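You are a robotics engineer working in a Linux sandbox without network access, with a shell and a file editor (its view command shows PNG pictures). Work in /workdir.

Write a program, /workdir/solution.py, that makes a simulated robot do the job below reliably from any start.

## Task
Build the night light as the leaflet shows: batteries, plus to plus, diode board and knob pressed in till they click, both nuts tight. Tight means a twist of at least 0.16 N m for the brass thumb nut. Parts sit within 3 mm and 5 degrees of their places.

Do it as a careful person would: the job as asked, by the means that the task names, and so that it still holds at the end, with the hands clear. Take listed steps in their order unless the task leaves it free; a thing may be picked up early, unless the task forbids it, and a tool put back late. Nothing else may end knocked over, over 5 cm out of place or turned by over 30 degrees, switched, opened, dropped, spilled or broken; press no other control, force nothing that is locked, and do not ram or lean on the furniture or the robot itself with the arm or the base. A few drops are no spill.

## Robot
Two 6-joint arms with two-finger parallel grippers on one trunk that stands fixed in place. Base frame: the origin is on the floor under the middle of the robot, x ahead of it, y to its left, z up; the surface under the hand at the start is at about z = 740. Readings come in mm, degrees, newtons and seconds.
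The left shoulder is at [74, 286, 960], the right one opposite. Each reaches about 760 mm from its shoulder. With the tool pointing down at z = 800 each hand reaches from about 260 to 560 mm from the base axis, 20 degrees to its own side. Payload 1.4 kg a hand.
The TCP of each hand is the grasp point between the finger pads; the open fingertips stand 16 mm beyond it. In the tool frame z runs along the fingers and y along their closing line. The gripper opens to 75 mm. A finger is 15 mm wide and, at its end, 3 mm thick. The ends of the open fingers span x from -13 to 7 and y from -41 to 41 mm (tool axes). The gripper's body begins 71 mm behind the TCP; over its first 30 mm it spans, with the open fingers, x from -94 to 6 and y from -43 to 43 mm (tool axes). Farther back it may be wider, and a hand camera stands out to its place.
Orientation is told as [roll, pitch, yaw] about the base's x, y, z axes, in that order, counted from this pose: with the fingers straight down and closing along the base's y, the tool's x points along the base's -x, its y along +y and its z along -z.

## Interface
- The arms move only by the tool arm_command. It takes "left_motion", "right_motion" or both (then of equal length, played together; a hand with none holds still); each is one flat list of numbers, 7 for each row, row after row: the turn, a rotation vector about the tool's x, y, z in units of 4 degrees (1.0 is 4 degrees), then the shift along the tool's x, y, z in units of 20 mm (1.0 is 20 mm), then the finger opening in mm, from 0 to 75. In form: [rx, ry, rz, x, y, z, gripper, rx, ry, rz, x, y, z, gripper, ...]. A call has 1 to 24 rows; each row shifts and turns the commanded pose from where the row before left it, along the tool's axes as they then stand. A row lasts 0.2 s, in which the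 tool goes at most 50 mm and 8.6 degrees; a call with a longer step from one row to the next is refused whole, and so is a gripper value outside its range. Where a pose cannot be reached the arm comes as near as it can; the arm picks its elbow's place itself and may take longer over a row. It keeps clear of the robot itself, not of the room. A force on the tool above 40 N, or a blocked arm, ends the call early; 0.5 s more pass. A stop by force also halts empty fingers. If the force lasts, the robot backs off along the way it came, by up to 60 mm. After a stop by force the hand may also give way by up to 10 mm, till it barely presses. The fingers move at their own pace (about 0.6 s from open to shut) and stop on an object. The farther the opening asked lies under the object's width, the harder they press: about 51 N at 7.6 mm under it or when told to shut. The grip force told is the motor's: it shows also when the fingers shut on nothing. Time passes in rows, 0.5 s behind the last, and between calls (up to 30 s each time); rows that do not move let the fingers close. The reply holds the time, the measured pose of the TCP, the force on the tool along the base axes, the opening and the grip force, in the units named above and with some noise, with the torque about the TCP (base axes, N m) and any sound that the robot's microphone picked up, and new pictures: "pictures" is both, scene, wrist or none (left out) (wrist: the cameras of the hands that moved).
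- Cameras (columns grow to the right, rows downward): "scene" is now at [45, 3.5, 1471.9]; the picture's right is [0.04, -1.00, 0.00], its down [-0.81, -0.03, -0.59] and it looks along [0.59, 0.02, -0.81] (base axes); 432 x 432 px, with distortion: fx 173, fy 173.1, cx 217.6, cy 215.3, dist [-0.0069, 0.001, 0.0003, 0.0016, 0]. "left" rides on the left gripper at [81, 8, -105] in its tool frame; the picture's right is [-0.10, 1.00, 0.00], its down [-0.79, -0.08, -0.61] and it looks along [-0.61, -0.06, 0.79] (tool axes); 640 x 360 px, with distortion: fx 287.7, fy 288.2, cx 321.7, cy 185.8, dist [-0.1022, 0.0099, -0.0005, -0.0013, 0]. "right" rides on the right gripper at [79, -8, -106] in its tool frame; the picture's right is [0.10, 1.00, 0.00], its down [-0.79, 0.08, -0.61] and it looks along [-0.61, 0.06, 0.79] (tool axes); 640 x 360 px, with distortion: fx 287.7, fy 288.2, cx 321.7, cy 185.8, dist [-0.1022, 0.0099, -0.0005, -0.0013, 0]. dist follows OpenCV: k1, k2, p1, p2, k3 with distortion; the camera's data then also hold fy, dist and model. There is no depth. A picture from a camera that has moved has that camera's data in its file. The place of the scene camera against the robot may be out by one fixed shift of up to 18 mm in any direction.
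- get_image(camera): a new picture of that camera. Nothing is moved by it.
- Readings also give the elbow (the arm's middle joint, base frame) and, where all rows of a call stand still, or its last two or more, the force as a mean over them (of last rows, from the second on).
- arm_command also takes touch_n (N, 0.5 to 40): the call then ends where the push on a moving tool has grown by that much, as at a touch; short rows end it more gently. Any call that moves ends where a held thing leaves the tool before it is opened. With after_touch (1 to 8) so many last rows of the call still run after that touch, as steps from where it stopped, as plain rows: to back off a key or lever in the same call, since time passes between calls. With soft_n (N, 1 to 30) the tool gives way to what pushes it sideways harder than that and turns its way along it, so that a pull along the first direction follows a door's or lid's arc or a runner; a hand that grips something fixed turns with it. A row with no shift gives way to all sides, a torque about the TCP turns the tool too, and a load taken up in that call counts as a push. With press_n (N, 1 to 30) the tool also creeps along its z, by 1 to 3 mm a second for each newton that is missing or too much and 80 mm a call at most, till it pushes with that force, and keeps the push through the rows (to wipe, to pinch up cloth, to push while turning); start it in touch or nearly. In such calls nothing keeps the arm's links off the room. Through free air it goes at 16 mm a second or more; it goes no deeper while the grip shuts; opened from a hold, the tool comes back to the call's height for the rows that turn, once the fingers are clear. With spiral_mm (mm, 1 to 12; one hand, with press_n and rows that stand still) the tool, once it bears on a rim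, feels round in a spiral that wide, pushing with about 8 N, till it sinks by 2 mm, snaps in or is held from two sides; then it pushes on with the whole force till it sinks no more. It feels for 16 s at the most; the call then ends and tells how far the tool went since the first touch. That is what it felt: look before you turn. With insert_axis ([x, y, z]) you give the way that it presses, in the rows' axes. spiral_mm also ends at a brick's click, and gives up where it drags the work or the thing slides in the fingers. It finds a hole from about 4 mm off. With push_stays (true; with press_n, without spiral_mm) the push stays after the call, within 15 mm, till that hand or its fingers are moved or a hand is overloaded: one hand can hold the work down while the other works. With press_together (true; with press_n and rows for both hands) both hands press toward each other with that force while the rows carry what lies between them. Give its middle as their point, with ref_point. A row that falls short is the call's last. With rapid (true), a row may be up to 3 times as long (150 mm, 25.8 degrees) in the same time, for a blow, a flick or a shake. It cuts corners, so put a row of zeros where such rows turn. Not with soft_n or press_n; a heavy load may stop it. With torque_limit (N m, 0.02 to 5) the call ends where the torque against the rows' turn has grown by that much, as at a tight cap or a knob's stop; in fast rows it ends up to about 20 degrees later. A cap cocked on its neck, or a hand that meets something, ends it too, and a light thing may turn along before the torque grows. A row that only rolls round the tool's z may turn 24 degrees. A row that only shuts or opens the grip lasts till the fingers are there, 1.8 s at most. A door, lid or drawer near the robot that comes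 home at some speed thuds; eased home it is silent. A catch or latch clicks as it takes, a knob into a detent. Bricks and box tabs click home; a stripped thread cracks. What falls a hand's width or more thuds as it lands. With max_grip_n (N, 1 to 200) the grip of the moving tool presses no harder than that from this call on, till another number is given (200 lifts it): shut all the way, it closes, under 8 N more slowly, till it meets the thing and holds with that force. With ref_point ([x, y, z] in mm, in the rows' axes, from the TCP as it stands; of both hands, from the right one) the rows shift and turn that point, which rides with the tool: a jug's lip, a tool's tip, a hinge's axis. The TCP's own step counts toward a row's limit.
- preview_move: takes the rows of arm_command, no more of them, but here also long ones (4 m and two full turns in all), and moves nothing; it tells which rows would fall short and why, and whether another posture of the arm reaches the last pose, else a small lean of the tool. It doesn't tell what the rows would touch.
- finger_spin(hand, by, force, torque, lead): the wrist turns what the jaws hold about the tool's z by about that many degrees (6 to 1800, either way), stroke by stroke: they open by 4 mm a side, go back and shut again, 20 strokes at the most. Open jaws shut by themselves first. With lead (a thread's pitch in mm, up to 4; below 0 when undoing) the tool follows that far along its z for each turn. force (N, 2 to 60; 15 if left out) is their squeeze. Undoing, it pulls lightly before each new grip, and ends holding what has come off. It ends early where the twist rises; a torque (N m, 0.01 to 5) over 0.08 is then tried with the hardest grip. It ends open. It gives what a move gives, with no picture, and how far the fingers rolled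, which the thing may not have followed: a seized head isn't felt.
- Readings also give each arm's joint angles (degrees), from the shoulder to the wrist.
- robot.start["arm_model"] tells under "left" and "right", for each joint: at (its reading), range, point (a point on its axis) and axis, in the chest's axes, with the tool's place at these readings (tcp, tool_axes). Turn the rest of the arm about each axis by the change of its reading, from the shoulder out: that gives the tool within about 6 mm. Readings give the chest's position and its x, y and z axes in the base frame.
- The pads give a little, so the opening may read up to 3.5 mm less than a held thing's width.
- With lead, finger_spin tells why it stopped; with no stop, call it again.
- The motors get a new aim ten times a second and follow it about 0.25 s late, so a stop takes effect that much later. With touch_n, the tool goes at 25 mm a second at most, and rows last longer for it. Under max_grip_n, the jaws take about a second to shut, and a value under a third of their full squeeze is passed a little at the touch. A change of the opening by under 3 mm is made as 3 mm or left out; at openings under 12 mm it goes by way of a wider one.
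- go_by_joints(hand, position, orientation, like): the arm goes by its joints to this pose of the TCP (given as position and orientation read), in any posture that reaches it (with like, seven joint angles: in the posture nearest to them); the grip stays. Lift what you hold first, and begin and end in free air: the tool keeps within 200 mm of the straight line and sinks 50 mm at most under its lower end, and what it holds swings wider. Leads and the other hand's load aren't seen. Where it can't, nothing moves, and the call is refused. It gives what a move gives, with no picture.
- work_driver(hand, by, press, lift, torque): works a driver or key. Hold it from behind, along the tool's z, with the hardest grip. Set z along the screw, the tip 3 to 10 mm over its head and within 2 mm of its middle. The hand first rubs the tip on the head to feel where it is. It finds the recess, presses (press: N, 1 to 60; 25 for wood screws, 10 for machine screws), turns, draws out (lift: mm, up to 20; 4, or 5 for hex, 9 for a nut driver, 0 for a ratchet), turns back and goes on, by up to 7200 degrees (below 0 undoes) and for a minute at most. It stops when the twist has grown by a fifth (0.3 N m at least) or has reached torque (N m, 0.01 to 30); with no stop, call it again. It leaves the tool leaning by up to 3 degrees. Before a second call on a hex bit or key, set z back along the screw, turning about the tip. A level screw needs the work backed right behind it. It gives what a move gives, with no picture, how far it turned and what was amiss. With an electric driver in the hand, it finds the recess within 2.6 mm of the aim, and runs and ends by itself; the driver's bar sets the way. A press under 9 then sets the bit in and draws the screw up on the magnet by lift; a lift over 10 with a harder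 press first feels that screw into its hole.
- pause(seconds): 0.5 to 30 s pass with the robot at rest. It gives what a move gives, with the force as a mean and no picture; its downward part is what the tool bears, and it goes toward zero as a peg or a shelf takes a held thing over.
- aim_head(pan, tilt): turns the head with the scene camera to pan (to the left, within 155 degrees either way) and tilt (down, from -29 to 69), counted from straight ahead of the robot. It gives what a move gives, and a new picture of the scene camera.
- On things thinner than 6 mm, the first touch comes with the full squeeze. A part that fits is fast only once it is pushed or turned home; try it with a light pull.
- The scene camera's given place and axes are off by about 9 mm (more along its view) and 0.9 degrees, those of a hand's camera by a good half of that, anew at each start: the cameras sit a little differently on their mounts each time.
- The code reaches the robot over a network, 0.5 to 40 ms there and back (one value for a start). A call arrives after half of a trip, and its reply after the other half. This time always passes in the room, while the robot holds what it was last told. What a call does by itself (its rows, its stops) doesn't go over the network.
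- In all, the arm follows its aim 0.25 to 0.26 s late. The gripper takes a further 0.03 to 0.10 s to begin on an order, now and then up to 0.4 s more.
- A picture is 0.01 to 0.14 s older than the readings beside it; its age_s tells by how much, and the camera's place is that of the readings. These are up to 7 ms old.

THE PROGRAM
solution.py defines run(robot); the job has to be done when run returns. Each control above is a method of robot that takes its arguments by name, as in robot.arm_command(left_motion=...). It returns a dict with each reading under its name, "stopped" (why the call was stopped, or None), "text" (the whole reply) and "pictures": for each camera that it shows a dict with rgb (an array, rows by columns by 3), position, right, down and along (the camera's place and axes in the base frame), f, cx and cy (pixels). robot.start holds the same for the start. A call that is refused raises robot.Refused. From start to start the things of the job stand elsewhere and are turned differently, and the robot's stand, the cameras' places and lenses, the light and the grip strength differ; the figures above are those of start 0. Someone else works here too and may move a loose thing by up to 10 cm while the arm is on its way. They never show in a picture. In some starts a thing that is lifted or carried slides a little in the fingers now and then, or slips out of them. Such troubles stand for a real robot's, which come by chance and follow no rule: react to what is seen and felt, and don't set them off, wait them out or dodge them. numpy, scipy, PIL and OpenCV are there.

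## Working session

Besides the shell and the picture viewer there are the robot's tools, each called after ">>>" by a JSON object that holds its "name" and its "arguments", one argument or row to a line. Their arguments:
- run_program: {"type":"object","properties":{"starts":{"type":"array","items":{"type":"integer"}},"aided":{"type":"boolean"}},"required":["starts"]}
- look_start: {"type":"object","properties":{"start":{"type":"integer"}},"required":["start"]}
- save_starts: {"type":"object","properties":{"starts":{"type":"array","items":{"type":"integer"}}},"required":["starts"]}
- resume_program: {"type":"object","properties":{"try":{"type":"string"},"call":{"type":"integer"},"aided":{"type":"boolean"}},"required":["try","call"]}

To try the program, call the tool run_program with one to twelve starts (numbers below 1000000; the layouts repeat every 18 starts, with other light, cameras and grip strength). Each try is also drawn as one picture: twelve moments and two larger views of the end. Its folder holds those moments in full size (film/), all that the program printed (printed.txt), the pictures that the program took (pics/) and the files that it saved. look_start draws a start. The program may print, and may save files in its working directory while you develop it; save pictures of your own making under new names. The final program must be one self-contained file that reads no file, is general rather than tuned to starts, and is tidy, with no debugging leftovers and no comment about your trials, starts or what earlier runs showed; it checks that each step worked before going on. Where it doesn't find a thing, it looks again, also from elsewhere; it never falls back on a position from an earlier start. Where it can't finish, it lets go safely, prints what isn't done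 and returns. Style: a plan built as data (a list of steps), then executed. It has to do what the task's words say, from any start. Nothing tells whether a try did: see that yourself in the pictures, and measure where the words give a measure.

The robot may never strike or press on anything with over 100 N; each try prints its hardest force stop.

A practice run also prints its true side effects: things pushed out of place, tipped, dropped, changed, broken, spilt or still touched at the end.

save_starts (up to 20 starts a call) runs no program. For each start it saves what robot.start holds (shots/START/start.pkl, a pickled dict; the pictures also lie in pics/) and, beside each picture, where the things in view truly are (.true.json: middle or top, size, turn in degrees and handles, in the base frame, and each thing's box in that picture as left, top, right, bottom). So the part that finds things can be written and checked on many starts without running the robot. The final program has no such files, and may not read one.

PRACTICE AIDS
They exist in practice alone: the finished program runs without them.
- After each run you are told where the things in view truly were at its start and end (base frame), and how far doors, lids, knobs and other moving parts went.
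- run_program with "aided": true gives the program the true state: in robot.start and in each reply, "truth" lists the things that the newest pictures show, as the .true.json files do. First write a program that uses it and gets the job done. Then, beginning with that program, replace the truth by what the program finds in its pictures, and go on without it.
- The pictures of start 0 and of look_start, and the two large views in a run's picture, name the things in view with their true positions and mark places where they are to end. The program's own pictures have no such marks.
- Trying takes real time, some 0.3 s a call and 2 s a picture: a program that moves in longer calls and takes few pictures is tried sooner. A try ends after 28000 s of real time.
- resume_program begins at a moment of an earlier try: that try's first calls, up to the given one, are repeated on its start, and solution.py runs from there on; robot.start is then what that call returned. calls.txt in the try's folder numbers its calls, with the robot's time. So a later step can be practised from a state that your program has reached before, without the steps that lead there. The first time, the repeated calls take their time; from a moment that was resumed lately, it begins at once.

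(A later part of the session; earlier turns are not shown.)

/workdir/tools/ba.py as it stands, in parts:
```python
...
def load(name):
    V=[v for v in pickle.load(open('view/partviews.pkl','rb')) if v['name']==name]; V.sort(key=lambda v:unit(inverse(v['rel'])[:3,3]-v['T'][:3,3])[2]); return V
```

```bash
cd /workdir; cat src/m6_planner.py src/m8_job.py
```

```text
# ---------------------------------------------------------------- planning

TIP = np.array([1.5, 0.0, 16.3])
RELAY_COST = 7.0
WALL = Kind("leaflet", [], [box((0, 300), (-900, 900), (0, 400))])


def hand_spheres(opening):
    """Centres and radii of spheres that cover the hand, in the tool's frame."""
    spheres = []
    for z, back, thick in ((14.8, -3, 3), (9, -8, 4.2), (1, -15, 5.5), (-10, -25, 7.5), (-22, -36, 11), (-36, -50, 17)):
        radius = thick / 2
        for x in np.linspace(7 - radius, back + radius * 0.4, int((7 - back) / (thick + 1)) + 2):
            spheres += [(x, way * (opening / 2 + radius), z, radius) for way in (1, -1)]
    wide = max(50, opening / 2 + 28) - 17
    spheres += [(x, y, -66, 19) for x in (-82, -58, -34, -10) for y in np.linspace(-wide, wide, 5)]
    spheres += [(-44, 0, z, 32) for z in (-100, -130)] + [(-44, 0, -180, 52), (80, 0, -107, 28), (30, 0, -118, 14)]
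    return np.array(spheres)


def load_spheres(kind, in_tool, pitch=12):
    """Spheres that cover a held part, in the tool's frame."""
    spheres = []
    for low, high in kind.solids:
        radius = min(high - low) / 2
        ticks = [np.linspace(a + radius, b - radius, int((b - a - 2 * radius) / pitch + 0.99) + 1) for a, b in zip(low, high)]
        spheres += [(*moved(in_tool, p), radius) for p in itertools.product(*ticks)]
    return np.array(spheres)


def clearance(tools, spheres, things, table=True):
    """For each tool pose, the least gap between the spheres and the things or the table."""
    tools = np.reshape(tools, (-1, 4, 4))
    centres = spheres[:, :3] @ tools[:, :3, :3].transpose(0, 2, 1) + tools[:, None, :3, 3]
    gaps = centres[..., 2] - TABLE_Z if table else np.full(centres.shape[:2], 99.0)
    for thing in things:
        if thing.known:
            local = moved(inverse(thing.pose), centres)
            solids = thing.kind.solids
            near = (np.maximum(solids[:, 0].min(0) - local, local - solids[:, 1].max(0)).max(-1) < spheres[:, 3] + 30)
            outside = np.maximum(solids[:, 0] - local[near][:, None], local[near][:, None] - solids[:, 1])
            gap = np.linalg.norm(np.maximum(outside, 0), axis=-1) + np.minimum(outside.max(-1), 0)
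            gaps[near] = np.minimum(gaps[near], gap.min(-1, initial=99))
    return np.minimum((gaps - spheres[:, 3]).min(1), 30)


def between(start, goal, step=1.0):
    """Joint angles from one posture to another, about 30 mm or 7 degrees times step apart."""
    count = int((abs(goal - start) / (3.5, 4, 5, 6, 7, 7.5)).max() / step) + 1
    return np.linspace(start, goal, count + 1)[1:]


def raised(sign, joints, height):
    """A posture with the tool so much higher, drawn back and tipped outward as far as need be."""
    tool = chain(sign, joints)[0]
    outward = unit((tool[:3, 3] - shoulder(sign)) * (1, 1, 0))
    for effort in range(12):
        T = shifted(tool, (0, 0, height) - outward * 8 * effort)
        T[:3, :3] = pose(turn=np.cross(outward, (0, 0, 2.5 * effort)))[:3, :3] @ T[:3, :3]
        q = joints_for(sign, T)
        if joint_room(q) > 4:
            return q
    return joints


def route(arm, goal, things):
    """A path of true joint angles to the goal that keeps the hand and its load clear."""
    spheres = hand_spheres(max(arm.opening, arm.grip))
    if arm.load:
        spheres = np.r_[spheres, load_spheres(arm.load.kind, arm.load.local)]
    things = [thing for thing in things if thing is not arm.load]
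    start, best = arm.joints, None
    ends = np.array([chain(arm.sign, q)[0] for q in (start, goal)])
    end_gaps = clearance(ends, spheres, things)
    for up, down in sorted(itertools.product((0, 30, 70, 120, 180), repeat=2), key=sum):
        corners = [start, raised(arm.sign, start, up), raised(arm.sign, goal, down), goal]
        legs = [(a, b) for a, b in zip(corners, corners[1:]) if abs(a - b).max() > 0.01] or [(start, goal)]
        tools = np.array([chain(arm.sign, q)[0] for a, b in legs for q in between(a, b, 0.5)])
        away = np.linalg.norm(tools[:, None, :3, 3] - ends[:, :3, 3], axis=2)
        wanted = np.minimum((end_gaps - 2 + 0.2 * away).min(1), 25)
        spare = (clearance(tools, spheres, things) - wanted).min()
        if best is None or spare > best[0]:
            best = spare, legs
        if spare >= 0:
            break
    if best[0] < -15:
        raise Trouble(f"there is no free way for the {arm.side} arm")
    return np.concatenate([between(a, b, 0.8 if arm.load else 1.0) for a, b in best[1]])


class Grasp:
    """A pose of the tool in a part's frame, with the part's width between the pads.

    The part is drawn out upward, or along the fingers if slanted. Only exact grasps serve to seat it.
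    """

    def __init__(self, tip, yaw, tilt, width, cost=0.0, lean=0.0, exact=True, slanted=False):
        lifted = np.add(tip, (0, 0, 5.4 * abs(np.sin(tilt * RAD))))
        self.square = at(*lifted, yaw) @ DOWN @ ry(tilt) @ pose(-TIP)
        self.tool = at(*lifted, yaw) @ rx(lean) @ DOWN @ ry(tilt) @ pose(-TIP)
        self.away = -self.tool[:3, 2] if slanted else np.array([0.0, 0, 1])
        self.width, self.exact, self.lean = width, exact, lean
        self.cost = cost + abs(tilt) / 12 + (tilt / 30) ** 2 + abs(lean) / 2


def grasps_for(kind):
    """All the ways in which a kind of part may be taken."""
    sides, tilts = (0, 180), (0, -10, 10, -20, 20, -30, 30, -40, 40)
    if kind is BASE:
        return [Grasp((x, 0, SLATE_TOP + 1), yaw, tilt, 58, abs(x) / 10) for x in (0, -15, 15) for yaw in sides for tilt in tilts]
    if kind in (WALNUT_FRAME, WHITE_FRAME, TOP):
        grasps = [Grasp((x, 0, 2), yaw, tilt, 58, abs(x) / 20, exact=abs(x) <= 50)
                  for x in (0, -25, 25, -50, 50, -75, 75, -98, 98) for yaw in sides for tilt in tilts]
        grasps += [Grasp((x, 0, 2), yaw, tilt, 58, 2 + abs(x) / 20, lean, exact=False)
                   for x in (0, -50, 50) for yaw in sides for tilt in tilts[:5] for lean in (-9, 9)]
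        if kind is not TOP:
            grasps += [Grasp((x, y, 2), yaw, tilt, 25, 4 + abs(y) / 10, exact=False, slanted=True)
                       for x in (-104.5, 104.5) for y in (0, -12, 12) for yaw in (-90, 90) for tilt in tilts + (-50, 50)]
        return grasps
    if kind is DIODE:
        return [Grasp((x, 0, 2.5), yaw, tilt, 42, abs(x) / 10, exact=abs(x) < 20)
                for x in (0, -12, 12, -35, 35) for yaw in sides for tilt in tilts]
    if kind is BATTERY:
        return [Grasp((x, 0, -3.5), yaw, tilt, 14, abs(x) / 20, exact=abs(x) < 18)
                for x in (0, -13, 13, -20, 20) for yaw in sides for tilt in tilts]
    if kind in (NUT, KNOB):
        height, width, steepest = (4, 23.5, 0) if kind is NUT else (2.5, 20, 20)
        return [Grasp((0, 0, height), yaw, tilt, width, exact=abs(tilt) <= steepest, slanted=abs(tilt) > 20)
                for yaw in range(0, 360, 15) for tilt in tilts + (-48, 48)]
    top = kind.solids[:, 1, 2].max()
    return [Grasp((0, 0, top - (17 if abs(lean) < 5 else 12)), yaw, tilt, 4, lean=lean)
            for yaw in sides for tilt in tilts[:7] for lean in (0, -3, 3, -6, 6, -9, 9, -12, 12, -16, 16)]


def approach(part_pose, grasp, tool, distances):
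    """Tool poses at some distances from a grasp, along its way in."""
    return np.array([part_pose @ shifted(tool, grasp.away * d) for d in distances])


def reach_costs(arm, poses, grasps, placing, lift=28):
    """For each pose of a part and each grasp, the cost of being near the arm's limits; infinite beyond them."""
    tools = np.array([grasp.square if placing else grasp.tool for grasp in grasps])
    above = tools.copy()
    above[:, :3, 3] += [grasp.away * lift for grasp in grasps]
    poses = np.reshape(poses, (-1, 1, 4, 4))
    room = np.minimum(arm.room(poses @ tools), arm.room(poses @ above))
    return np.where(room > 3, 0.3 * np.maximum(14 - room, 0), np.inf)


def crowding(part_pose, grasp, tool, gap, things):
    """The cost of the open hand being near other things on its way to a grasp; infinite if it hits them."""
    tools = approach(part_pose, grasp, tool, (2.5, 14, 28))
    spare = clearance(tools, hand_spheres(min(grasp.width + 2 * gap, 75)), things).min()
    return np.inf if spare < -3 else max(3 - spare, 0) + 6 * max(0.5 - spare, 0)


class Move:
    """One carry: who takes a part how, how wide the fingers open for it, and where it goes."""

    def __init__(self, arm, grasp, gap, goal, cost, final=True):
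        self.arm, self.grasp, self.gap, self.goal, self.cost, self.final = arm, grasp, gap, goal, cost, final


class Planner:
    """Finds the carry that takes a part to one of its goals, or to a spot from which it can get there."""

    def __init__(self, arms, part, things):
        self.arms, self.part = arms, part
        self.others = [thing for thing in things if thing is not part]
        self.grasps = grasps_for(part.kind)
        self.exact = np.array([0 if grasp.exact else np.inf for grasp in self.grasps])
        self.own = np.array([grasp.cost for grasp in self.grasps])
        self.gaps = np.zeros((len(arms), len(self.grasps)))
        self.taking = np.array([reach_costs(arm, part.pose, self.grasps, False)[0] for arm in arms]) + self.own
        around = things if part.kind is BASE else self.others
        for a, g in np.argwhere(np.isfinite(self.taking)):
            cost, self.gaps[a, g] = min((crowding(part.pose, self.grasps[g], self.grasps[g].tool, gap, around) + extra, gap)
                                        for gap, extra in ((8, 0), (5, 1), (3.2, 3)))
            self.taking[a, g] += cost

    def reach(self, poses, lift=28):
        return np.array([reach_costs(arm, poses, self.grasps, True, lift) for arm in self.arms])

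    def placing(self, goals, lift, extra):
        """Costs by arm, goal and grasp, with the clearance at the goals."""
        costs = self.reach(goals, lift) + self.exact + extra
        for n, g in np.argwhere(np.isfinite(costs).any(0)):
            costs[:, n, g] += crowding(goals[n], self.grasps[g], self.grasps[g].square, 2, self.others)
        return costs

    def move(self, costs, goals, final):
        a, n, g = np.unravel_index(costs.argmin(), costs.shape)
        return Move(self.arms[a], self.grasps[g], self.gaps[a, g], goals[n], costs[a, n, g], final)

    def plan(self, goals, lift, extra, spots):
        """Spots is called for the poses in which the part could be laid down on the way."""
        placing = self.placing(goals, lift, extra)
        best = self.move(self.taking[:, None] + placing, goals, True)
        if best.cost > RELAY_COST:
            spots = spots()
            reach = self.reach(spots)
            first = self.taking[:, None] + reach
            second = (reach + self.own + placing.min(1)[:, None]).min((0, 2))
            detour = np.linalg.norm(spots[:, :3, 3] - (self.part.position + goals[0][:3, 3]) / 2, axis=1) / 200
            totals = first.min((0, 2)) + second + detour + RELAY_COST
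            for n in totals.argsort()[:200]:
                if not totals[n] < best.cost:
                    break
                move = self.move(first[:, n:n + 1], spots[n:n + 1], False)
                if crowding(spots[n], move.grasp, move.grasp.square, 5, self.others) < 1:
                    best, best.cost = move, totals[n]
        if not np.isfinite(best.cost):
            raise Trouble(f"no arm can take the {self.part.name} to its place")
        return best


# --------------------------------------------------------------- the bench

UP = np.array([0.0, 0.0, 1.0])
ON_TABLE = np.array([1, 1, 0.03, 0.01, 0.01, 0.5])


class Seat:
    """Where a part belongs on the base.

    It may be turned by any of the turns. It meets its guides at the given points of its own,
    drop millimetres above its place.
    """

    def __init__(self, place, turns, drop, guides):
        self.places, self.drop, self.guides = [place @ rz(turn) for turn in turns], drop, np.array(guides, float)


class Bench:
    """The robot, what it believes about the things on the table, and its basic skills."""

    def __init__(self, robot):
        self.robot, self.belief = robot, Belief()
        self.arms = [Arm(robot, self.belief, side) for side in ("left", "right")]
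        kinds = (BASE, PANE_BOARD, FRAME_BOARD, TOP, WALNUT_FRAME, WHITE_FRAME, ORANGE_PANE, GREEN_PANE, BLUE_PANE,
                 DIODE, BATTERY, BATTERY, NUT, NUT, KNOB, WALL)
        self.things = [Thing(self.belief, kind) for kind in kinds]
        self.base, self.edge = self.things[0], None

    def all_of(self, *kinds):
        return [thing for thing in self.things if thing.kind in kinds]

    def fitted(self):
        return [thing for thing in self.things if thing.holder is self.base]

    # ---- looking

    def view(self, arm):
        if not arm.reply.get("pictures", {}).get(arm.side):
            arm.reply["pictures"] = self.robot.get_image(camera=arm.side)["pictures"]
        return View(arm, arm.reply["pictures"][arm.side], self.things)

    def track(self, view, thing, slip, frame=None):
        """Tracks a thing; if it is not where it was, allows for it having slipped by up to so much."""
        seen = view.track(thing, 0.6)
        for scale in (0.3, 1):
            if seen is False:
                before = self.belief.P.copy()
                thing.loosen(np.multiply(slip, scale), frame)
                seen = view.track(thing, 0.6)
                if not seen:
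                    self.belief.P[:] = before
        note(f"    [{self.robot.n}] {thing.name} {seen} {view.last}")  # dbg
        return seen

    def look_at_base(self, arm):
        """Updates the base, the parts on it and the part in the hand."""
        view = self.view(arm)
        if self.base is not arm.load and self.track(view, self.base, ON_TABLE * 8) is False:
            raise Trouble("the base is not where it was", self.base)
        for thing in self.fitted():
            if thing.kind in (TOP, DIODE):
                view.track(thing, 0.7)
        if arm.load:
            self.look_at_load(arm, view)

    def look_at_load(self, arm, view):
        arm.load.loosen((0.08, 0.02, 0.08, 0.03, 0.1, 0.03), arm.pose @ pose(TIP))
        if self.track(view, arm.load, (5, 0.5, 5, 2, 8, 2), arm.pose @ pose(TIP)) is False:
            raise Trouble(f"the {arm.load.name} does not sit in the hand as it should", arm.load)

    # ---- moving

    def travel(self, arm, goal, **options):
        """Goes to a tool pose through free air, with the other hand out of the way."""
        for other in self.arms:
            if other is not arm and not other.parked:
                self.park(other)
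        if arm.adrift:
            arm.anchor()
        if arm.room(goal) < 0:
            raise Trouble(f"the {arm.side} arm does not reach that far")
        arm.parked = False
        arm.follow(route(arm, joints_for(arm.sign, goal), self.things), **options)

    def park(self, arm):
        if arm.adrift:
            arm.anchor()
        arm.follow(route(arm, joints_for(arm.sign, at(270, arm.sign * 420, 950, arm.sign * 30) @ DOWN), self.things))
        arm.parked = True

    def gaze(self, arm, target, distance, turn=0):
        """A tool pose from which the camera sees a point from about so far, or None."""
        outward = target - shoulder(arm.sign)
        heading = np.arctan2(outward[1], outward[0]) / RAD
        for lean, swing in itertools.product((0, 12, 24, 36), (0, 25, -25)):
            T = rz(heading) @ ry(-lean) @ rz(turn + swing) @ DOWN
            T = shifted(T, target - moved(T @ arm.eye, unit((0, -0.3, 1)) * distance))
            if arm.room(T) > 5 and clearance(T, hand_spheres(75), self.things)[0] > 20:
                return T
        return None

    def spots(self, part):
        """Poses in which a part could be laid down with room around it."""
        height = TABLE_Z - part.kind.solids[:, 0, 2].min()
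        yaws = (0, 7, 15) if part.kind.spins == 2 else range(0, 360, 30)
        yaws = range(0, 360, 60) if part.kind.spins == 2 else yaws
        spots = np.array([at(x, y, height, yaw) for x in np.arange(self.edge + 25, 540, 25)
                          for y in range(-450, 451, 30) for yaw in yaws])
        corners = np.array(list(itertools.product(*np.array([part.kind.solids[:, 0].min(0), part.kind.solids[:, 1].max(0)]).T)))
        spots = spots[(spots[:, 0, :3] @ corners.T + spots[:, 0, 3:]).min(1) > self.edge + 12]
        others = [thing for thing in self.things if thing is not part]
        spheres = load_spheres(part.kind, np.eye(4), 25)
        spots = spots[clearance(spots, spheres, others, table=False) > 18]
        if part.kind in (WALNUT_FRAME, WHITE_FRAME, TOP):
            board = self.all_of(FRAME_BOARD)[0]
            rails = np.array([board.pose @ at(0, y, RAIL_TOP, yaw) for y in range(-90, 91, 10) for yaw in (0, 180)])
            spots = np.r_[spots, rails[clearance(rails, spheres, [t for t in others if t is not board], table=False) > 14]]
        return spots

    # ---- taking and leaving

    def steer(self, arm, points, targets, joints, tolerance, tries=8):
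        """Nudges the wrist till points of the tool lie over their targets. Both are functions of the belief."""
        for _ in range(tries):
            change, miss = arm.correction(points(), targets(), joints)
            if miss < tolerance:
                break
            arm.nudge(change * (0, 0, 0, 1, 1, 1))
        note(f"    steer {_} miss {miss:.2f} {change}")  # dbg
        return _ > 0

    def take(self, part, move):
        """Grips a part and lifts it."""
        arm, grasp = move.arm, move.grasp

        def above(distance):
            return approach(part.pose, grasp, grasp.tool, [distance])[0]
        opening = min(grasp.width + 2 * move.gap, 75)
        self.travel(arm, above(45 if arm.room(above(45)) > 3 else 28), grip=max(opening, 45), picture=True)
        for distance in (18, 0):
            view = self.view(arm)
            before = part.pose
            if not self.track(view, part, (8, 8, 2, 3, 3, 5)):
                raise Trouble(f"the {part.name} is not where it was", part)
            if np.linalg.norm(before[:3, 3] - part.position) > 15:
                raise Trouble(f"the {part.name} has been moved")
            if distance == 0:
                tip = moved(grasp.tool, [TIP])
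                self.steer(arm, lambda: moved(arm.pose, [TIP]), lambda: moved(part.pose, tip + grasp.away * distance_to(arm, part, grasp)),
                           (3, 4), 0.25 * move.gap, 4)
            arm.glide(above(distance), step=6, grip=opening, picture=distance > 0)
        for _ in range(2):
            if abs(distance_to(arm, part, grasp)) > 1.2:
                arm.glide(above(0))
        note("    grasp err", to_twist(inverse(above(0)) @ arm.pose))  # dbg
        arm.shut(12 if abs(grasp.lean) > 4 and grasp.width < 6 else 200)
        if abs(arm.opening - grasp.width + 1) > 3 + abs(grasp.lean) / 5:
            raise Trouble(f"the fingers have not closed on the {part.name}", part)
        self.attach(arm, part, grasp)
        arm.glide(shifted(arm.pose, part.pose[:3, :3] @ grasp.away * 26), step=7, picture=True)
        if grasp.lean:
            arm.shut(200)
        self.look_at_load(arm, self.view(arm))
        note("    in hand", to_twist(part.local @ grasp.square), arm.opening, arm.reply[arm.side + "_mean force"])  # dbg

    def attach(self, arm, part, grasp):
        """The pads centre the part and square it up; along the pads it stays as it lay."""
        tip = pose(TIP)
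        slip = to_twist(inverse(arm.pose @ tip) @ part.pose @ grasp.tool @ tip)
        round_one = part.kind.spins == 2
        held = arm.pose @ tip @ from_twist(slip * (1, 0, 1, 0.3, 1, 0)) @ inverse(grasp.square @ tip)
        sigma = (0.8, 0.35, 0.6, 1.2 + abs(grasp.lean) / 3, 1.2, 0.1 if round_one else 0.7)
        part.put(held, sigma, arm, arm.pose @ tip)
        arm.load, arm.grasp = part, grasp

    def tool_for(self, arm, goal, height=0.0):
        return shifted(goal, UP * height) @ inverse(arm.load.local)

    def let_go(self, arm, place, sigma, holder=None, gap=4.0):
        """Opens the fingers and draws back from a part that now stands at the given place."""
        part, grasp = arm.load, arm.grasp
        arm.play([arm.resting()] * 2)
        arm.set_grip(grasp.width + 2 * gap)
        arm.load = None
        part.put(place, sigma, holder)
        away = place[:3, :3] @ grasp.away
        arm.glide(shifted(arm.pose, away * 26), step=7, picture=True)

    def lay_down(self, arm, goal):
        """Sets the held part down on the table."""
        part = arm.load
        self.travel(arm, self.tool_for(arm, goal, 22), picture=True)
        self.look_at_load(arm, self.view(arm))
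        arm.glide(self.tool_for(arm, goal, 6), step=6)
        arm.glide(self.tool_for(arm, goal, -4), step=4, learn=False)
        place = at(*part.position[:2], goal[2, 3], yaw_of(part.pose))
        self.let_go(arm, place, ON_TABLE * 2 + (0, 0, 0.3, 0, 0, 0), gap=6)
        self.track(self.view(arm), part, ON_TABLE * 8)

    def carry(self, part, goals, lift=28, extra=0):
        """Takes a part in a grip that serves one of the goals, by way of other spots if need be."""
        for _ in range(3):
            move = Planner(self.arms, part, self.things).plan(goals(), lift, extra, lambda: self.spots(part))
            note(f"  {part.name}: {move.arm.side} cost {move.cost:.1f} final {move.final} gap {move.gap} tool {to_twist(move.grasp.tool @ DOWN)} goal {to_twist(move.goal)}")  # dbg
            self.take(part, move)
            if move.final:
                return move
            self.lay_down(move.arm, move.goal)
        raise Trouble(f"the {part.name} cannot be brought within reach")

    # ---- seating

    def offset(self, part, place):
        """How far a part is from its place on the base, in the base's axes."""
        local = inverse(self.base.pose) @ part.pose
        return local[:3, 3] - place[:3, 3]

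    def land(self, arm, seat, place, catch):
        """Lowers the held part onto its guides till it has sunk between them by the catch."""
        part = arm.load

        def height():
            return self.offset(part, place)[2] - seat.drop

        def points():
            return moved(part.pose, seat.guides)

        def hover(gap):
            joints = joints_for(arm.sign, self.tool_for(arm, self.base.pose @ place, seat.drop))
            return joints - (0, gap / lever(), 0, 0, 0, 0)

        def lever():
            return RAD * (np.linalg.norm((part.position - shoulder(arm.sign))[:2]) - 20)
        self.travel(arm, self.tool_for(arm, self.base.pose @ place, seat.drop + 18), picture=True)
        self.look_at_base(arm)
        for attempt, aside in enumerate([(0, 0), (0, 0), (0.8, 0), (-0.8, 0), (0, 0.7), (0, -0.7), (0, 0), (1.6, 0), (-1.6, 0)]):
            def targets():
                return moved(self.base.pose @ at(*aside, seat.drop) @ place, seat.guides)
            for _ in range(3):
                arm.glide(chain(arm.sign, hover(4.5))[0], step=5)
                if 2.5 < height() < 8 and arm.correction(points(), targets(), (1, 3, 4, 5))[1] < 3.5:
                    break
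            for _ in range(3):
                self.look_at_base(arm)
                if not self.steer(arm, points, targets, (1, 3, 4, 5), 0.5 if _ else 0.3):
                    break
            rest = arm.resting()
            sink = np.array([0, arm.friction[1] + (height() + catch + 3) / lever(), 0, 0, 0, 0])
            note("    hover", self.offset(part, place), height())  # dbg
            arm.play([rest + sink * share for share in (0.6, 0.75, 0.9, 1, 1)])
            note("    sunk", self.offset(part, place), height(), arm.reply[arm.side + "_ft_force"])  # dbg
            if height() > -catch - 1.5:
                wiggle = arm.friction * (0, 0, 0, 1, 1, 1)
                arm.play([rest + sink * 1.1 + wiggle * way * size for size in (1.3, 1.7)
                          for way in ((1, 1, 1, 1, 1, 1), (1, 1, 1, 1, -1, 0), (1, 1, 1, -1, -1, -1), (1, 1, 1, -1, 1, 0))] + [rest + sink * 1.1] * 2)
                note("    wiggled", self.offset(part, place), height(), arm.reply[arm.side + "_ft_force"])  # dbg
            self.base.loosen(ON_TABLE * 0.3)
            arm.strain(0.1)
            self.look_at_base(arm)
            note("    landed", attempt, self.offset(part, place), height(), truth(self, arm, part))  # dbg
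            if height() < -catch:
                return
            arm.glide(shifted(arm.pose, UP * 9), step=5, learn=False)
        raise Trouble(f"the {part.name} does not find its way into its place")

    def lower(self, arm, place):
        """Slides the held part down its guides."""
        for _ in range(4):
            height = self.offset(arm.load, place)[2]
            if height < 1:
                break
            arm.glide(self.tool_for(arm, self.base.pose @ place, max(height - 18, -3)), step=4, learn=False)
            note("    lowered", self.offset(arm.load, place), arm.reply[arm.side + "_ft_force"])  # dbg

    def press(self, arm, point, forces):
        """Bears down on a point with growing force till it clicks. Tells whether it did."""
        arm.heard = ""
        for force in forces:
            push = arm.bearing(arm.joints, point, -UP * force)
            lead = arm.friction * np.clip(push / 1.5, -1, 1)
            start, end = arm.command, arm.resting() + push + lead * (0, 1, 0, 0, 0, 0)
            arm.play([*np.linspace(start, end, 4)[1:], end])
            note("    press", force, arm.reply[arm.side + "_ft_force"], arm.pose[:3, 3], sounds(arm))  # dbg
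            if "click" in arm.heard:
                break
        arm.play([*np.linspace(arm.command, arm.resting(), 3)[1:]])
        arm.strain(0.25)
        self.base.loosen(ON_TABLE * 0.7)
        return "click" in arm.heard


def distance_to(arm, part, grasp):
    """How far the fingertips still are from a grasp, along its way in."""
    return (moved(inverse(part.pose) @ arm.pose, TIP) - moved(grasp.tool, TIP)) @ grasp.away
```

```bash
cd /workdir; cat src/m9_plan.py src/z_debug.py tools/t5.py tools/t_common.py tools/mk.sh tools/core.py tools/lay.py
```

```text
# ------------------------------------------------------------------- steps

ANY_TURN = range(0, 360, 30)
POSTS = [(-POST_X, 0, 0), (POST_X, 0, 0)]


def fetch(bench, part, seat, extra=0):
    """Takes a part in a grip that serves its seat. Gives the arm and the place chosen."""
    def goals():
        return np.array([bench.base.pose @ place for place in seat.places])
    move = bench.carry(part, goals, seat.drop + 18, extra)
    return move.arm, min(seat.places, key=lambda place: abs(bench.base.pose @ place - move.goal).sum())


def leave(bench, arm, place, gap=4.0):
    """Lets go of a seated part and looks at it."""
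    part = arm.load
    bench.let_go(arm, bench.base.pose @ place, (0.4, 0.4, 0.4, 0.4, 0.3, 0.3), bench.base, gap)
    bench.base.loosen(ON_TABLE * 0.5)
    bench.look_at_base(arm)
    bench.track(bench.view(arm), part, (4, 2, 6, 5, 8, 3), bench.base.pose @ place)
    note("  left", bench.offset(part, place), tilt_of(part.local), truth(bench, arm, part))  # dbg


def stack(bench, part, seat):
    arm, place = fetch(bench, part, seat)
    bench.land(arm, seat, place, 5.5 if part.kind is TOP else 2.5)
    bench.lower(arm, place)
    leave(bench, arm, place)


def click_in(bench, part, seat):
    arm, place = fetch(bench, part, seat)
    bench.land(arm, seat, place, 1.3)
    bench.press(arm, moved(bench.base.pose @ place, (0, 0, 0)), (4, 8, 12, 17, 22, 28))
    bench.look_at_base(arm)
    note("  pressed", bench.offset(part, place), truth(bench, arm, part))  # dbg
    leave(bench, arm, place, 2 if part.kind is BATTERY else 4)


def seat_of_pane(y):
    return Seat(at(SLOT_X, y, DECK + 3 * LAYER - 18), (0,), 18, [(-39, 0, 0), (39, 0, 0)])


def seat_of_layer(count, turns, top=POST_TOP):
    return Seat(at(z=DECK + count * LAYER), turns, top - DECK - count * LAYER, POSTS)


def seat_of_battery(y):
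    return Seat(at(CLIP_X, y, CLIP_FLOOR + 7), (0,), 10.3, [(-25, 0, -7), (25, 0, -7)])


def seat_of_nut(x):
    return Seat(at(x, 0, DECK + 3 * LAYER), ANY_TURN, POST_TOP - DECK - 3 * LAYER, [(0, 0, 0)])


DIODE_SEAT = Seat(at(SLOT_X, 0, DECK), (0, 180), 8.5, [(-35, 0, 0), (35, 0, 0)])
KNOB_SEAT = Seat(at(SHAFT_X, 0, 45.5), ANY_TURN, 9.5, [(0, 0, 0)])


# ---- development only
import pickle as _pickle, traceback as _tb, re as _re, sys as _sys
np.set_printoptions(precision=2, suppress=True, linewidth=200)
_notes = open('notes.txt', 'w')
def note(*a): print(*a, file=_notes, flush=True)
_FULL = {'base': 'night light base', 'white frame': 'white acrylic frame', 'top plate': 'slotted top plate', 'knob': 'dimmer knob', 'battery': 'blue battery', 'nut': 'brass thumb nut', 'orange pane': 'orange acrylic pane', 'green pane': 'green acrylic pane', 'blue pane': 'blue acrylic pane'}
def truth(b, a, part):
    T = b.robot.truth
    c = [t for t in T if t['name'] == _FULL.get(part.name, part.name)]; B = b.robot.true_base
    if not c or B is None: return ''
    t = min(c, key=lambda t: np.linalg.norm(np.array(t['centre']) - part.position))
    return f"TRUE {moved(inverse(at(*B['centre'][:2], 743, B['yaw'])), t['centre'])} yaw {wrapped(t['yaw'] - B['yaw'])} tilt {t['tilt']} base {B['centre']} {B['yaw']}"
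def sounds(a): return [l for l in a.reply['text'].split('\n') if not _re.match(r'(left|right|time|chest|head)', l)]
def snapshot(b, name):
    arms = [{k: v for k, v in a.__dict__.items() if k not in ('robot', 'belief', 'reply', 'load', 'heard')} for a in b.arms]
    things = [(t.local, t.known, None if t.holder is None else (b.things + b.arms).index(t.holder)) for t in b.things]
    for a in arms: a['grasp'] = a['grasp'] and a['grasp'].__dict__
    _pickle.dump((b.belief.P, arms, things, {k: v for k, v in b.__dict__.items() if k in ('edge',)}), open(f'snap{b.robot.n + b.robot.first}.pkl', 'wb')); note('SNAP', b.robot.n + b.robot.first, name, b.arms[0].reply['time_s'], b.arms[1].reply['time_s'])
def restore(robot, path):
    P, arms, things, rest = _pickle.load(open(path, 'rb')); robot.first = int(path.split('snap')[-1][:-4]); st = robot.start
    robot.start = dict(st, pictures={s: dict(position=[0, 0, 0], right=[1, 0, 0], down=[0, 1, 0], along=[0, 0, 1]) for s in ('left', 'right')}); b = Bench(robot); b.belief.P[:] = P; b.__dict__.update(rest)
    for a, d in zip(b.arms, arms):
        a.__dict__.update(d); a.reply = dict(st, pictures={})
        if a.grasp: g = Grasp((0, 0, 0), 0, 0, 0); g.__dict__.update(a.grasp); a.grasp = g
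    for t, (l, k, h) in zip(b.things, things):
        t.local, t.known, t.holder = l, k, None if h is None else (b.things + b.arms)[h]
        if t.holder in b.arms: t.holder.load = t
    return b
class Recorder:
    def __init__(s, robot):
        s._r, s.start, s.Refused, s.log, s.truth, s.n, s.first, s.true_base = robot, robot.start, robot.Refused, [], [], 0, 0, None
        s._note('start', {}, robot.start)
    def _note(s, name, kw, r):
        c = {k: v for k, v in r.items() if k != 'pictures'}
        c['pictures'] = {k: dict(p, rgb=cv2.imencode('.png', p['rgb'], [cv2.IMWRITE_PNG_COMPRESSION, 1])[1].tobytes()) for k, p in (r.get('pictures') or {}).items()}
        s.log.append((name, kw, c)); s.n = len(s.log) - 1
        if r.get('truth'):
            s.truth = r['truth']; s.true_base = ([t for t in s.truth if t['name'] == 'night light base'] or [s.true_base])[0]
    def __getattr__(s, name):
        def call(**kw):
            try: r = getattr(s._r, name)(**kw)
            except s.Refused as e:
                s.log.append((name, kw, str(e))); s.n += 1; raise
            s._note(name, kw, r); return r
        return call
_run = run
def run(robot):
    rec = Recorder(robot)
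    try: _run(rec)
    except Exception: note(_tb.format_exc()); raise
    finally: _pickle.dump(rec.log, open('log.pkl', 'wb'))
import os
def attempt(b,f,*a):
    note('==',f.__name__,getattr(a[0],'name',''))
    try: f(b,*a)
    except Trouble as e:
        note('TROUBLE',e); print('TROUBLE',e); raise
    snapshot(b,f.__name__)
def nut_test(b,part,seat):
    arm,place=fetch(b,part,seat); b.land(arm,seat,place,0.8); snapshot(b,'nut landed')
    for k in range(3):
        r=b.robot.finger_spin(hand=arm.side,by=360,lead=1.0,torque=0.2); arm.reply=r; arm.lose_command(); note(r['text'][:500].split('left_position')[0],sounds(arm))
        arm.reply['pictures']={}; v=b.view(arm); b.robot.truth=b.robot.pause(seconds=.5).get('truth') or b.robot.truth; note(truth(b,arm,part),arm.pose[:3,3],arm.motors)
def run(robot):
    st=int(os.getcwd().split('start')[-1]); b=setup(robot,my_layout(robot)); L,R=b.arms
    for a in b.arms: a.parked=True
    L.anchor(); R.anchor()
    if st==17:
        b.park(L); calibrate(b,R); b.arms=[R]
        try:
            bs=b.all_of(BATTERY)
            attempt(b,click_in,b.all_of(DIODE)[0],DIODE_SEAT)
            attempt(b,click_in,bs[1],seat_of_battery(11.5)); attempt(b,click_in,bs[0],seat_of_battery(-11.5))
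        except Trouble: pass
    elif st in (35,53):
        calibrate(b,L)
        try:
            if st==35:
                attempt(b,stack,b.all_of(WALNUT_FRAME)[0],seat_of_layer(0,(0,180))); attempt(b,stack,b.all_of(WHITE_FRAME)[0],seat_of_layer(1,(0,180)))
                attempt(b,stack,b.all_of(TOP)[0],seat_of_layer(2,(0,),SHAFT_TOP))
            else:
                calibrate(b,R); attempt(b,click_in,b.all_of(KNOB)[0],KNOB_SEAT); attempt(b,nut_test,b.all_of(NUT)[0],seat_of_nut(104))
        except Trouble: pass
    else:
        calibrate(b,L); goal=at(300,0,743,-90); m=b.carry(b.base,lambda:goal[None]); b.lay_down(m.arm,goal); note(truth(b,L,b.base),to_twist(b.base.pose))


# ---- test helpers (aided)
NAMES={'night light base':BASE,'walnut frame':WALNUT_FRAME,'white acrylic frame':WHITE_FRAME,'slotted top plate':TOP,'diode board':DIODE,'dimmer knob':KNOB,'blue battery':BATTERY,'brass thumb nut':NUT,'orange acrylic pane':ORANGE_PANE,'green acrylic pane':GREEN_PANE,'blue acrylic pane':BLUE_PANE,
 'pane parts board':PANE_BOARD,'frame parts board':FRAME_BOARD}
def truth_pose(t):
    c=t['centre']; n=t['name']
    if n=='night light base': return at(c[0],c[1],743,t['yaw'])
    return at(c[0],c[1],c[2]-(0 if n=='blue battery' else t['size'][2]/2),t['yaw'])
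def setup(robot,lay):
    b=Bench(robot)
    for t in lay:
        if t['name'] in NAMES:
            x=[x for x in b.all_of(NAMES[t['name']]) if not x.known][0]; T=truth_pose(t); tl=t.get('tilt',0) if x.kind is not BATTERY else 0
            if tl>8 and 'frame' in x.name:
                fb=[u for u in lay if u['name']=='frame parts board'][0]; T=at(*t['centre'],t['yaw']); s=np.sign((np.array(fb['centre'])-T[:3,3])@T[:3,1]); T=T@rx(s*tl)@at(z=-5); tl=3
            x.put(T,[1.5,1.5,.7,.3+tl,.3+tl,1] if x.kind is not BASE else [1,1,.3,.05,.05,.5])
    b.edge=b.all_of(PANE_BOARD)[0].position[0]-188 if b.all_of(PANE_BOARD)[0].known else 315
    b.all_of(WALL)[0].put(at(b.edge+440,0,740),np.zeros(6))
    return b
def calibrate(b,a):
    for k,(dist,turn) in enumerate(((280,0),(220,70),(200,-70),(170,-20))):
        T=b.gaze(a,b.base.position,dist,turn)
        if T is None: continue
        b.travel(a,T,picture=True,grip=75 if k!=1 else 32); v=b.view(a)
        if k<3: v.track(Fingers(a)); v.draw_mask()
        v.track(b.base)
    print(a.side,a.errors[:19])
#!/bin/bash
# mk.sh test.py start  -> test build
cd /workdir; (cat src/m[1-9]*.py tools/t_common.py; python3 -c "
import sys; sys.path.insert(0,'tools')
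from lay import layout
print('LAYS=',{s:[{k:t[k] for k in ('name','centre','size','yaw','tilt')} for t in layout(s)] for s in ($2,)})"; echo "def my_layout(robot):
    B=[t for t in robot.start['truth'] if t['name']=='night light base'][0]['centre']
    return min(LAYS.values(),key=lambda l:np.abs(np.array(l[0]['centre'])-B).sum())"; cat $1 src/z_debug.py) > solution.py; python3 -m py_compile solution.py
import glob,pickle,sys,time,json
sys.path.insert(0,'/workdir/tools')
for _f in sorted(glob.glob('/workdir/src/m[0-9]*.py')): exec(compile(open(_f).read(),_f,'exec'))
np.set_printoptions(precision=2,suppress=True,linewidth=200)
def save(fn,rgb): cv2.imwrite(fn,np.ascontiguousarray(rgb[...,::-1]))
def grid(ims,cols):
    h=max(i.shape[0] for i in ims); w=max(i.shape[1] for i in ims); M=np.zeros(((len(ims)+cols-1)//cols*h,cols*w,3),np.uint8)
    for k,i in enumerate(ims): M[(k//cols)*h:(k//cols)*h+i.shape[0],(k%cols)*w:(k%cols)*w+i.shape[1]]=i
    return M
def overlay(v,things,s=2,crop=None,size=None):
    o=cv2.resize(v.rgb,None,fx=s,fy=s,interpolation=cv2.INTER_CUBIC); U=[]
    for t in things:
        rel=inverse(v.source.camera)@t.pose; e=v.visible_edges(t,rel)
        if len(e)==0: continue
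        px,n=v.outline(e,rel,0); tg,st=v.snap(px,n,e[:,9:],2); ok=(st>1.5)&(abs(((tg-px)*n).sum(1))<.8); U.append(px)
        for u,k in zip(px,ok): cv2.circle(o,(int((u[0]+.5)*s),int((u[1]+.5)*s)),1 if s>1.6 else 0,(0,255,0) if k else (255,0,0),-1)
    if size and U:
        c=(np.concatenate(U).min(0)+np.concatenate(U).max(0))/2*s; x0=int(np.clip(c[0]-size[0]/2,0,o.shape[1]-size[0])); y0=int(np.clip(c[1]-size[1]/2,0,o.shape[0]-size[1])); o=o[y0:y0+size[1],x0:x0+size[0]]
    if crop: o=o[int(crop[1]*s):int(crop[3]*s),int(crop[0]*s):int(crop[2]*s)]
    return np.ascontiguousarray(o)
KINDS={'night light base':BASE,'walnut frame':WALNUT_FRAME,'white acrylic frame':WHITE_FRAME,'slotted top plate':TOP,'diode board':DIODE,'dimmer knob':KNOB,'blue battery':BATTERY,'brass thumb nut':NUT,'orange acrylic pane':ORANGE_PANE,'green acrylic pane':GREEN_PANE,'blue acrylic pane':BLUE_PANE}
def truth_pose(t):
    c=t['centre']; n=t['name']
    if n=='night light base': return at(c[0],c[1],743,t['yaw'])
    return at(c[0],c[1],c[2]-(0 if n=='blue battery' else t['size'][2]/2),t['yaw'])
class EndOfLog(BaseException): pass
class Replay:
    class Refused(Exception): pass
    def __init__(s,d,stop=None):
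        s.log=pickle.load(open(d+'/log.pkl','rb')); s.n=0; s.stop=stop; s.start=s.get(0)
    def get(s,i):
        r=s.log[i][2]
        if isinstance(r,str): raise s.Refused(r)
        return dict(r,pictures={k:dict(p,rgb=cv2.imdecode(np.frombuffer(p['rgb'],np.uint8),1)) for k,p in r['pictures'].items()})
    def __getattr__(s,name):
        def call(**kw):
            s.n+=1
            if s.n>=len(s.log) or (s.stop and s.n>s.stop): raise EndOfLog()
            if s.log[s.n][0]!=name: print('DIVERGED',s.n,name,s.log[s.n][0]); raise EndOfLog()
            return s.get(s.n)
        return call
def replay_to(d,stop,hook=None):
    """run the run's own solution.py against its log up to a call; returns its globals and the locals of its frames"""
    d=glob.glob('/workdir/runs/'+d+'*')[0]; G={'__name__':'sol'}; src=open(d+'/solution.py').read().split('# ---- development only')[0]; exec(compile(src,'sol','exec'),G)
    if hook: hook(G)
    R=Replay(d,stop); import io,contextlib; loc={}
    try:
        with contextlib.redirect_stdout(io.StringIO()): G['run'](R)
    except EndOfLog:
        tb=sys.exc_info()[2]
        while tb:
            for k,v in tb.tb_frame.f_locals.items(): loc.setdefault(k,v)
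            tb=tb.tb_next
    return G,loc,R
def free_fit(v,thing,sig=(3,3,3,2,2,2)):
    """pose in camera, from this picture alone"""
    B=v.source.belief; P=B.P.copy(); thing.belief.P[thing.slot,thing.slot]+=np.diag(np.array(sig,float)**2); f=v.fit(thing); B.P[:]=P; return f
class Cam:
    def __init__(s,d): s.lens=d['lens']; s.camera=inverse(d['rel'])
def mkview(d):
    v=View(Cam(d),d['im'],[]); v.free=np.unpackbits(d['free']).reshape(360,640); return v
def rect(v,T,z,xr,yr,s):
    X,Y=np.meshgrid(np.arange(xr[0],xr[1],1/s),np.arange(yr[1],yr[0],-1/s)); P=moved(T,np.stack([X,Y,X*0+z],-1)); px=v.pixels(P)
    o=sample(v.rgb,px,cv2.INTER_CUBIC).astype(np.float32); o[sample(v.free,px)==0]=np.nan; return o
def ticks(o,xr,yr,s,d=10):
    o=np.ascontiguousarray(o)
    for x in range(int(xr[0]),int(xr[1]),d): p=int((x-xr[0])*s); cv2.line(o,(p,0),(p,6),(255,0,0)); cv2.putText(o,str(x),(p-10,16),0,.35,(255,255,0))
    for y in range(int(yr[0]),int(yr[1]),d): p=int((yr[1]-y)*s); cv2.line(o,(0,p),(6,p),(255,0,0)); cv2.putText(o,str(y),(8,p+4),0,.35,(255,255,0))
    return o
import json,glob,pickle,sys
def layout(s):
    return json.load(open(f'/workdir/shots/{s%18}/pics/000_scene.true.json'))['things']
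SH={'night light base':'B','walnut frame':'Wa','white acrylic frame':'Wh','slotted top plate':'T','diode board':'D','dimmer knob':'K','blue battery':'b','brass thumb nut':'n','pane parts board':'PB','frame parts board':'FB'}
if __name__=='__main__':
  for s in range(18):
    st=pickle.load(open(f'/workdir/shots/{s}/start.pkl','rb'))
    print(s,' '.join(f"{SH[t['name']]}({t['centre'][0]:.0f},{t['centre'][1]:.0f}"+(f",{t['yaw']:.0f}" if SH[t['name']] not in 'Kn' else '')+(f",t{t['tilt']}" if t['tilt']>1 else '')+')' for t in layout(s) if t['name'] in SH))
  print([k for k in st], st['chest position'], st['chest axes'])
```

View /workdir/start0/pics/000_scene.png

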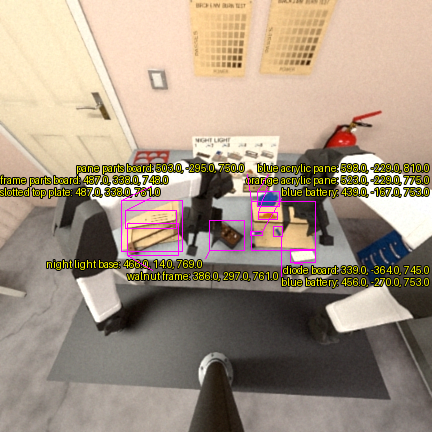

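```bash
cd /workdir; python3 tools/lay.py; ls runs | tail; ls view; cat shots/17/pics/000_scene.true.json | python3 -c "
import json,sys
d=json.load(sys.stdin)
for k,v in d.items():
    if k!='things': print(k,v)
for t in d['things']: print(t)
" | cut -c1-330
```

```text
0 B(466,14,51) Wa(386,297,121) Wh(588,418,116,t12) T(487,338,-76) D(339,-364,-78) K(375,-150) b(439,-167,103) b(456,-270,18) n(664,-342) n(449,-429) PB(503,-295,-90) FB(487,338,-76)
1 B(386,109,157) Wa(364,348,107,t4) Wh(553,425,-87) T(463,421,-87) D(304,-331,52,t5) K(313,-119,t19) b(399,-176,81) b(319,-160,176,t13) n(440,-238) n(430,-345) PB(453,-195,-90) FB(463,421,-87)
2 B(347,91,-137) Wa(213,494,-83,t14) Wh(435,442,-72,t3) T(327,400,-89) D(218,-297,-7,t6) K(218,-151,t32) b(244,-203,160) b(273,-70,2,t75) n(514,-279) n(331,-281) PB(353,-245,-90) FB(327,400,-89)
3 B(482,1,-159) Wa(397,324,-99,t17) Wh(614,367,79,t11) T(516,347,-95) D(450,-340,142) K(444,-244) b(442,-162,62) b(403,-205,-90) n(372,-448) n(340,-349) PB(503,-295,-90) FB(516,347,-95)
4 B(412,142,155) Wa(326,485,-93,t11) Wh(550,528,-85,t13) T(433,468,-93) D(353,-315,92) K(331,-175) b(419,-190,91) b(337,-123,-84) n(357,-225) n(414,-263) PB(446,-202,-84) FB(433,468,-93)
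5 B(419,187,-60) Wa(293,470,-89) Wh(522,517,-115,t4) T(393,527,94,t4) D(282,-300,-26,t9) K(377,-13) b(305,-110,177) b(294,-20,-84) n(378,-302) n(237,-168) FB(383,472,-89) PB(403,-145,-90)
6 B(447,39,137) Wa(366,334,80) Wh(587,385,-68,t4) T(477,323,-86) D(354,-425,76,t7) K(552,-148) b(337,-272,-83,t107) b(405,-174,22) PB(503,-295,-90) FB(477,323,-86)
7 B(472,153,131) Wa(421,585,-94) Wh(633,550,-73,t11) T(518,489,-90) D(460,-226,116) K(463,-22) b(377,-25,155) b(393,-116,156) n(344,-286) n(334,-165) FB(518,489,-90) PB(503,-145,-90)
8 B(307,125,-167) Wa(234,441,79) Wh(437,393,-104) T(341,408,73) D(277,-399,-2,t8) K(245,-227) b(325,-74,-176,t84) b(237,-171,-68) n(197,-262) PB(353,-245,-90) FB(349,415,-104)
9 B(392,24,-111) Wa(383,331,-89) Wh(585,403,81,t15) T(473,333,-89) D(342,-410,-25) K(426,-150,t20) b(340,-188,-173) b(361,-259,47) n(290,-311) n(613,-347) PB(453,-295,-90) FB(473,333,-89)
10 B(507,39,25) Wa(426,285,-89) Wh(606,287,-89) T(516,286,-89) D(367,-451,177) K(366,-285,t24) b(491,-180,-92) b(400,-163,-27) n(468,-340) n(384,-352) PB(503,-295,-90) FB(516,286,-89)
11 B(513,44,175) Wa(409,336,-101) Wh(586,303,-101) T(498,319,-101) D(394,-396,93) K(416,-302) b(377,-269,177) b(298,-217,102,t112) n(338,-333) n(479,-424) PB(503,-295,-90) FB(498,319,-101)
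12 B(349,76,172) Wa(288,472,-68,t15) Wh(503,440,-89) T(413,421,-85) D(303,-334,-113,t6) K(387,-115) b(353,-105,-90) b(297,-49,89,t10) n(234,-216) PB(403,-195,-90) FB(413,421,-85)
13 B(453,-36,-66) Wa(423,274,-83) Wh(602,296,-83) T(505,364,88,t4) D(347,-395,-116,t5) K(487,-311) b(448,-223,-141) b(384,-287,163) n(647,-409) n(475,-435) FB(512,285,-83) PB(503,-345,-90)
14 B(417,213,-12) Wa(288,554,90,t17) Wh(497,513,92) T(400,502,-90) D(264,-161,116,t7) K(388,-103) b(382,-31,-109) b(307,0,-175) n(322,-302) n(390,-171) PB(403,-145,-90) FB(400,502,-90)
15 B(413,6,96) Wa(334,362,103,t17) Wh(592,453,88,t18) T(486,353,93) D(321,-424,121,t16) K(400,-274) b(442,-250,-87) b(353,-205,-90) n(441,-428) PB(453,-295,-90) FB(465,367,-89)
16 B(460,33,6) Wa(367,319,97,t18) Wh(634,453,101,t18) T(485,453,-78,t4) D(386,-384,83,t7) K(419,-207) b(453,-115,-93) b(389,-126,-156) n(377,-284) n(462,-395) PB(503,-245,-90)
17 B(366,-11,167) Wa(306,451,-86,t14) Wh(503,332,-97) T(414,343,-97) D(329,-362,81) K(336,-151) b(399,-223,101) b(269,-157,-148) n(233,-311) n(244,-435) PB(416,-328,-87) FB(414,343,-97)
['stopped', 'text', 'time_s', 'left_position', 'left_orientation', 'left_ft_force', 'left_torque', 'left_opening', 'left_grip_force', 'left_joint angles', 'left_elbow', 'right_position', 'right_orientation', 'right_ft_force', 'right_torque', 'right_opening', 'right_grip_force', 'right_joint angles', 'right_elbow', 'chest position', 'chest axes', 'head pan, tilt', 'pictures', 'arm_model'] [0.0, 0.2, 960.2] [[1.0, 0.0, 0.0], [0.0, 1.0, 0.0], [0.0, 0.0, 1.0]]
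012_start17
013_start17
014_start5
015_start11
016_start17
016_start35
017_start17
017_start35
017_start53
017_start71
a.png
b.png
basefit.pkl
basefit2.pkl
baseviews.pkl
partviews.pkl
time_s 0.0
{'name': 'night light base', 'centre': [366.0, -11.0, 769.0], 'size': [250.0, 90.0, 59.0], 'yaw': 167.0, 'tilt': 0, 'foot_top_z': [740.0, 799.0], 'box': [210, 196, 254, 259]}
{'name': 'walnut frame', 'centre': [306.0, 451.0, 755.0], 'size': [234.0, 58.0, 10.0], 'yaw': -86.0, 'tilt': 14, 'foot_top_z': [740.0, 771.0], 'box': [82, 214, 143, 232]}
{'name': 'white acrylic frame', 'centre': [503.0, 332.0, 761.0], 'size': [234.0, 58.0, 10.0], 'yaw': -97.0, 'tilt': 0, 'foot_top_z': [756.0, 766.0], 'box': [128, 173, 184, 196]}
{'name': 'slotted top plate', 'centre': [414.0, 343.0, 761.0], 'size': [234.0, 58.0, 10.0], 'yaw': -97.0, 'tilt': 0, 'foot_top_z': [756.0, 766.0], 'box': [118, 189, 177, 214]}
{'name': 'orange acrylic pane', 'centre': [432.0, -261.0, 775.0], 'size': [92.0, 4.0, 59.0], 'yaw': -87.0, 'tilt': 0, 'foot_top_z': [746.0, 805.0], 'box': [288, 210, 314, 218]}
{'name': 'green acrylic pane', 'centre': [514.0, -385.0, 793.0], 'size': [92.0, 4.0, 94.0], 'yaw': -87.0, 'tilt': 0, 'foot_top_z': [746.0, 840.0], 'box': [330, 192, 346, 203]}
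{'name': 'blue acrylic pane', 'centre': [507.0, -257.0, 810.0], 'size': [92.0, 4.0, 128.0], 'yaw': -87.0, 'tilt': 0, 'foot_top_z': [746.0, 874.0], 'box': [287, 182, 318, 201]}
{'name': 'diode board', 'centre': [329.0, -362.0, 751.0], 'size': [96.0, 42.0, 10.0], 'yaw': 81.0, 'tilt': 0, 'foot_top_z': [746.0, 756.0], 'box': [314, 237, 344, 255]}
{'name': 'dimmer knob', 'centre': [336.0, -151.0, 747.0], 'size': [20.0, 20.0, 15.0], 'yaw': -100.0, 'tilt': 0, 'foot_top_z': [740.0, 755.0], 'box': [267, 234, 273, 240]}
{'name': 'blue battery', 'centre': [399.0, -223.0, 753.0], 'size': [50.0, 14.0, 14.0], 'yaw': 101.0, 'tilt': 0, 'foot_top_z': [746.0, 760.0], 'box': [283, 221, 297, 226]}
{'name': 'blue battery', 'centre': [269.0, -157.0, 747.0], 'size': [50.0, 14.0, 14.0], 'yaw': -148.0, 'tilt': 0, 'foot_top_z': [740.0, 754.0], 'box': [266, 247, 277, 261]}
{'name': 'brass thumb nut', 'centre': [233.0, -311.0, 747.0], 'size': [24.0, 24.0, 14.0], 'yaw': 168.0, 'tilt': 0, 'foot_top_z': [740.0, 754.0], 'box': [313, 267, 321, 274]}
{'name': 'brass thumb nut', 'centre': [244.0, -435.0, 747.0], 'size': [24.0, 24.0, 14.0], 'yaw': 56.0, 'tilt': 0, 'foot_top_z': [740.0, 754.0], 'box': [350, 269, 358, 276]}
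{'name': 'pane parts board', 'centre': [416.0, -328.0, 750.0], 'size': [270.0, 260.0, 20.0], 'yaw': -87.0, 'tilt': 0, 'foot_top_z': [740.0, 760.0], 'box': [279, 192, 360, 260]}
{'name': 'frame parts board', 'centre': [414.0, 343.0, 748.0], 'size': [270.0, 260.0, 16.0], 'yaw': -97.0, 'tilt': 0, 'foot_top_z': [740.0, 756.0], 'box': [103, 173, 190, 241]}
```

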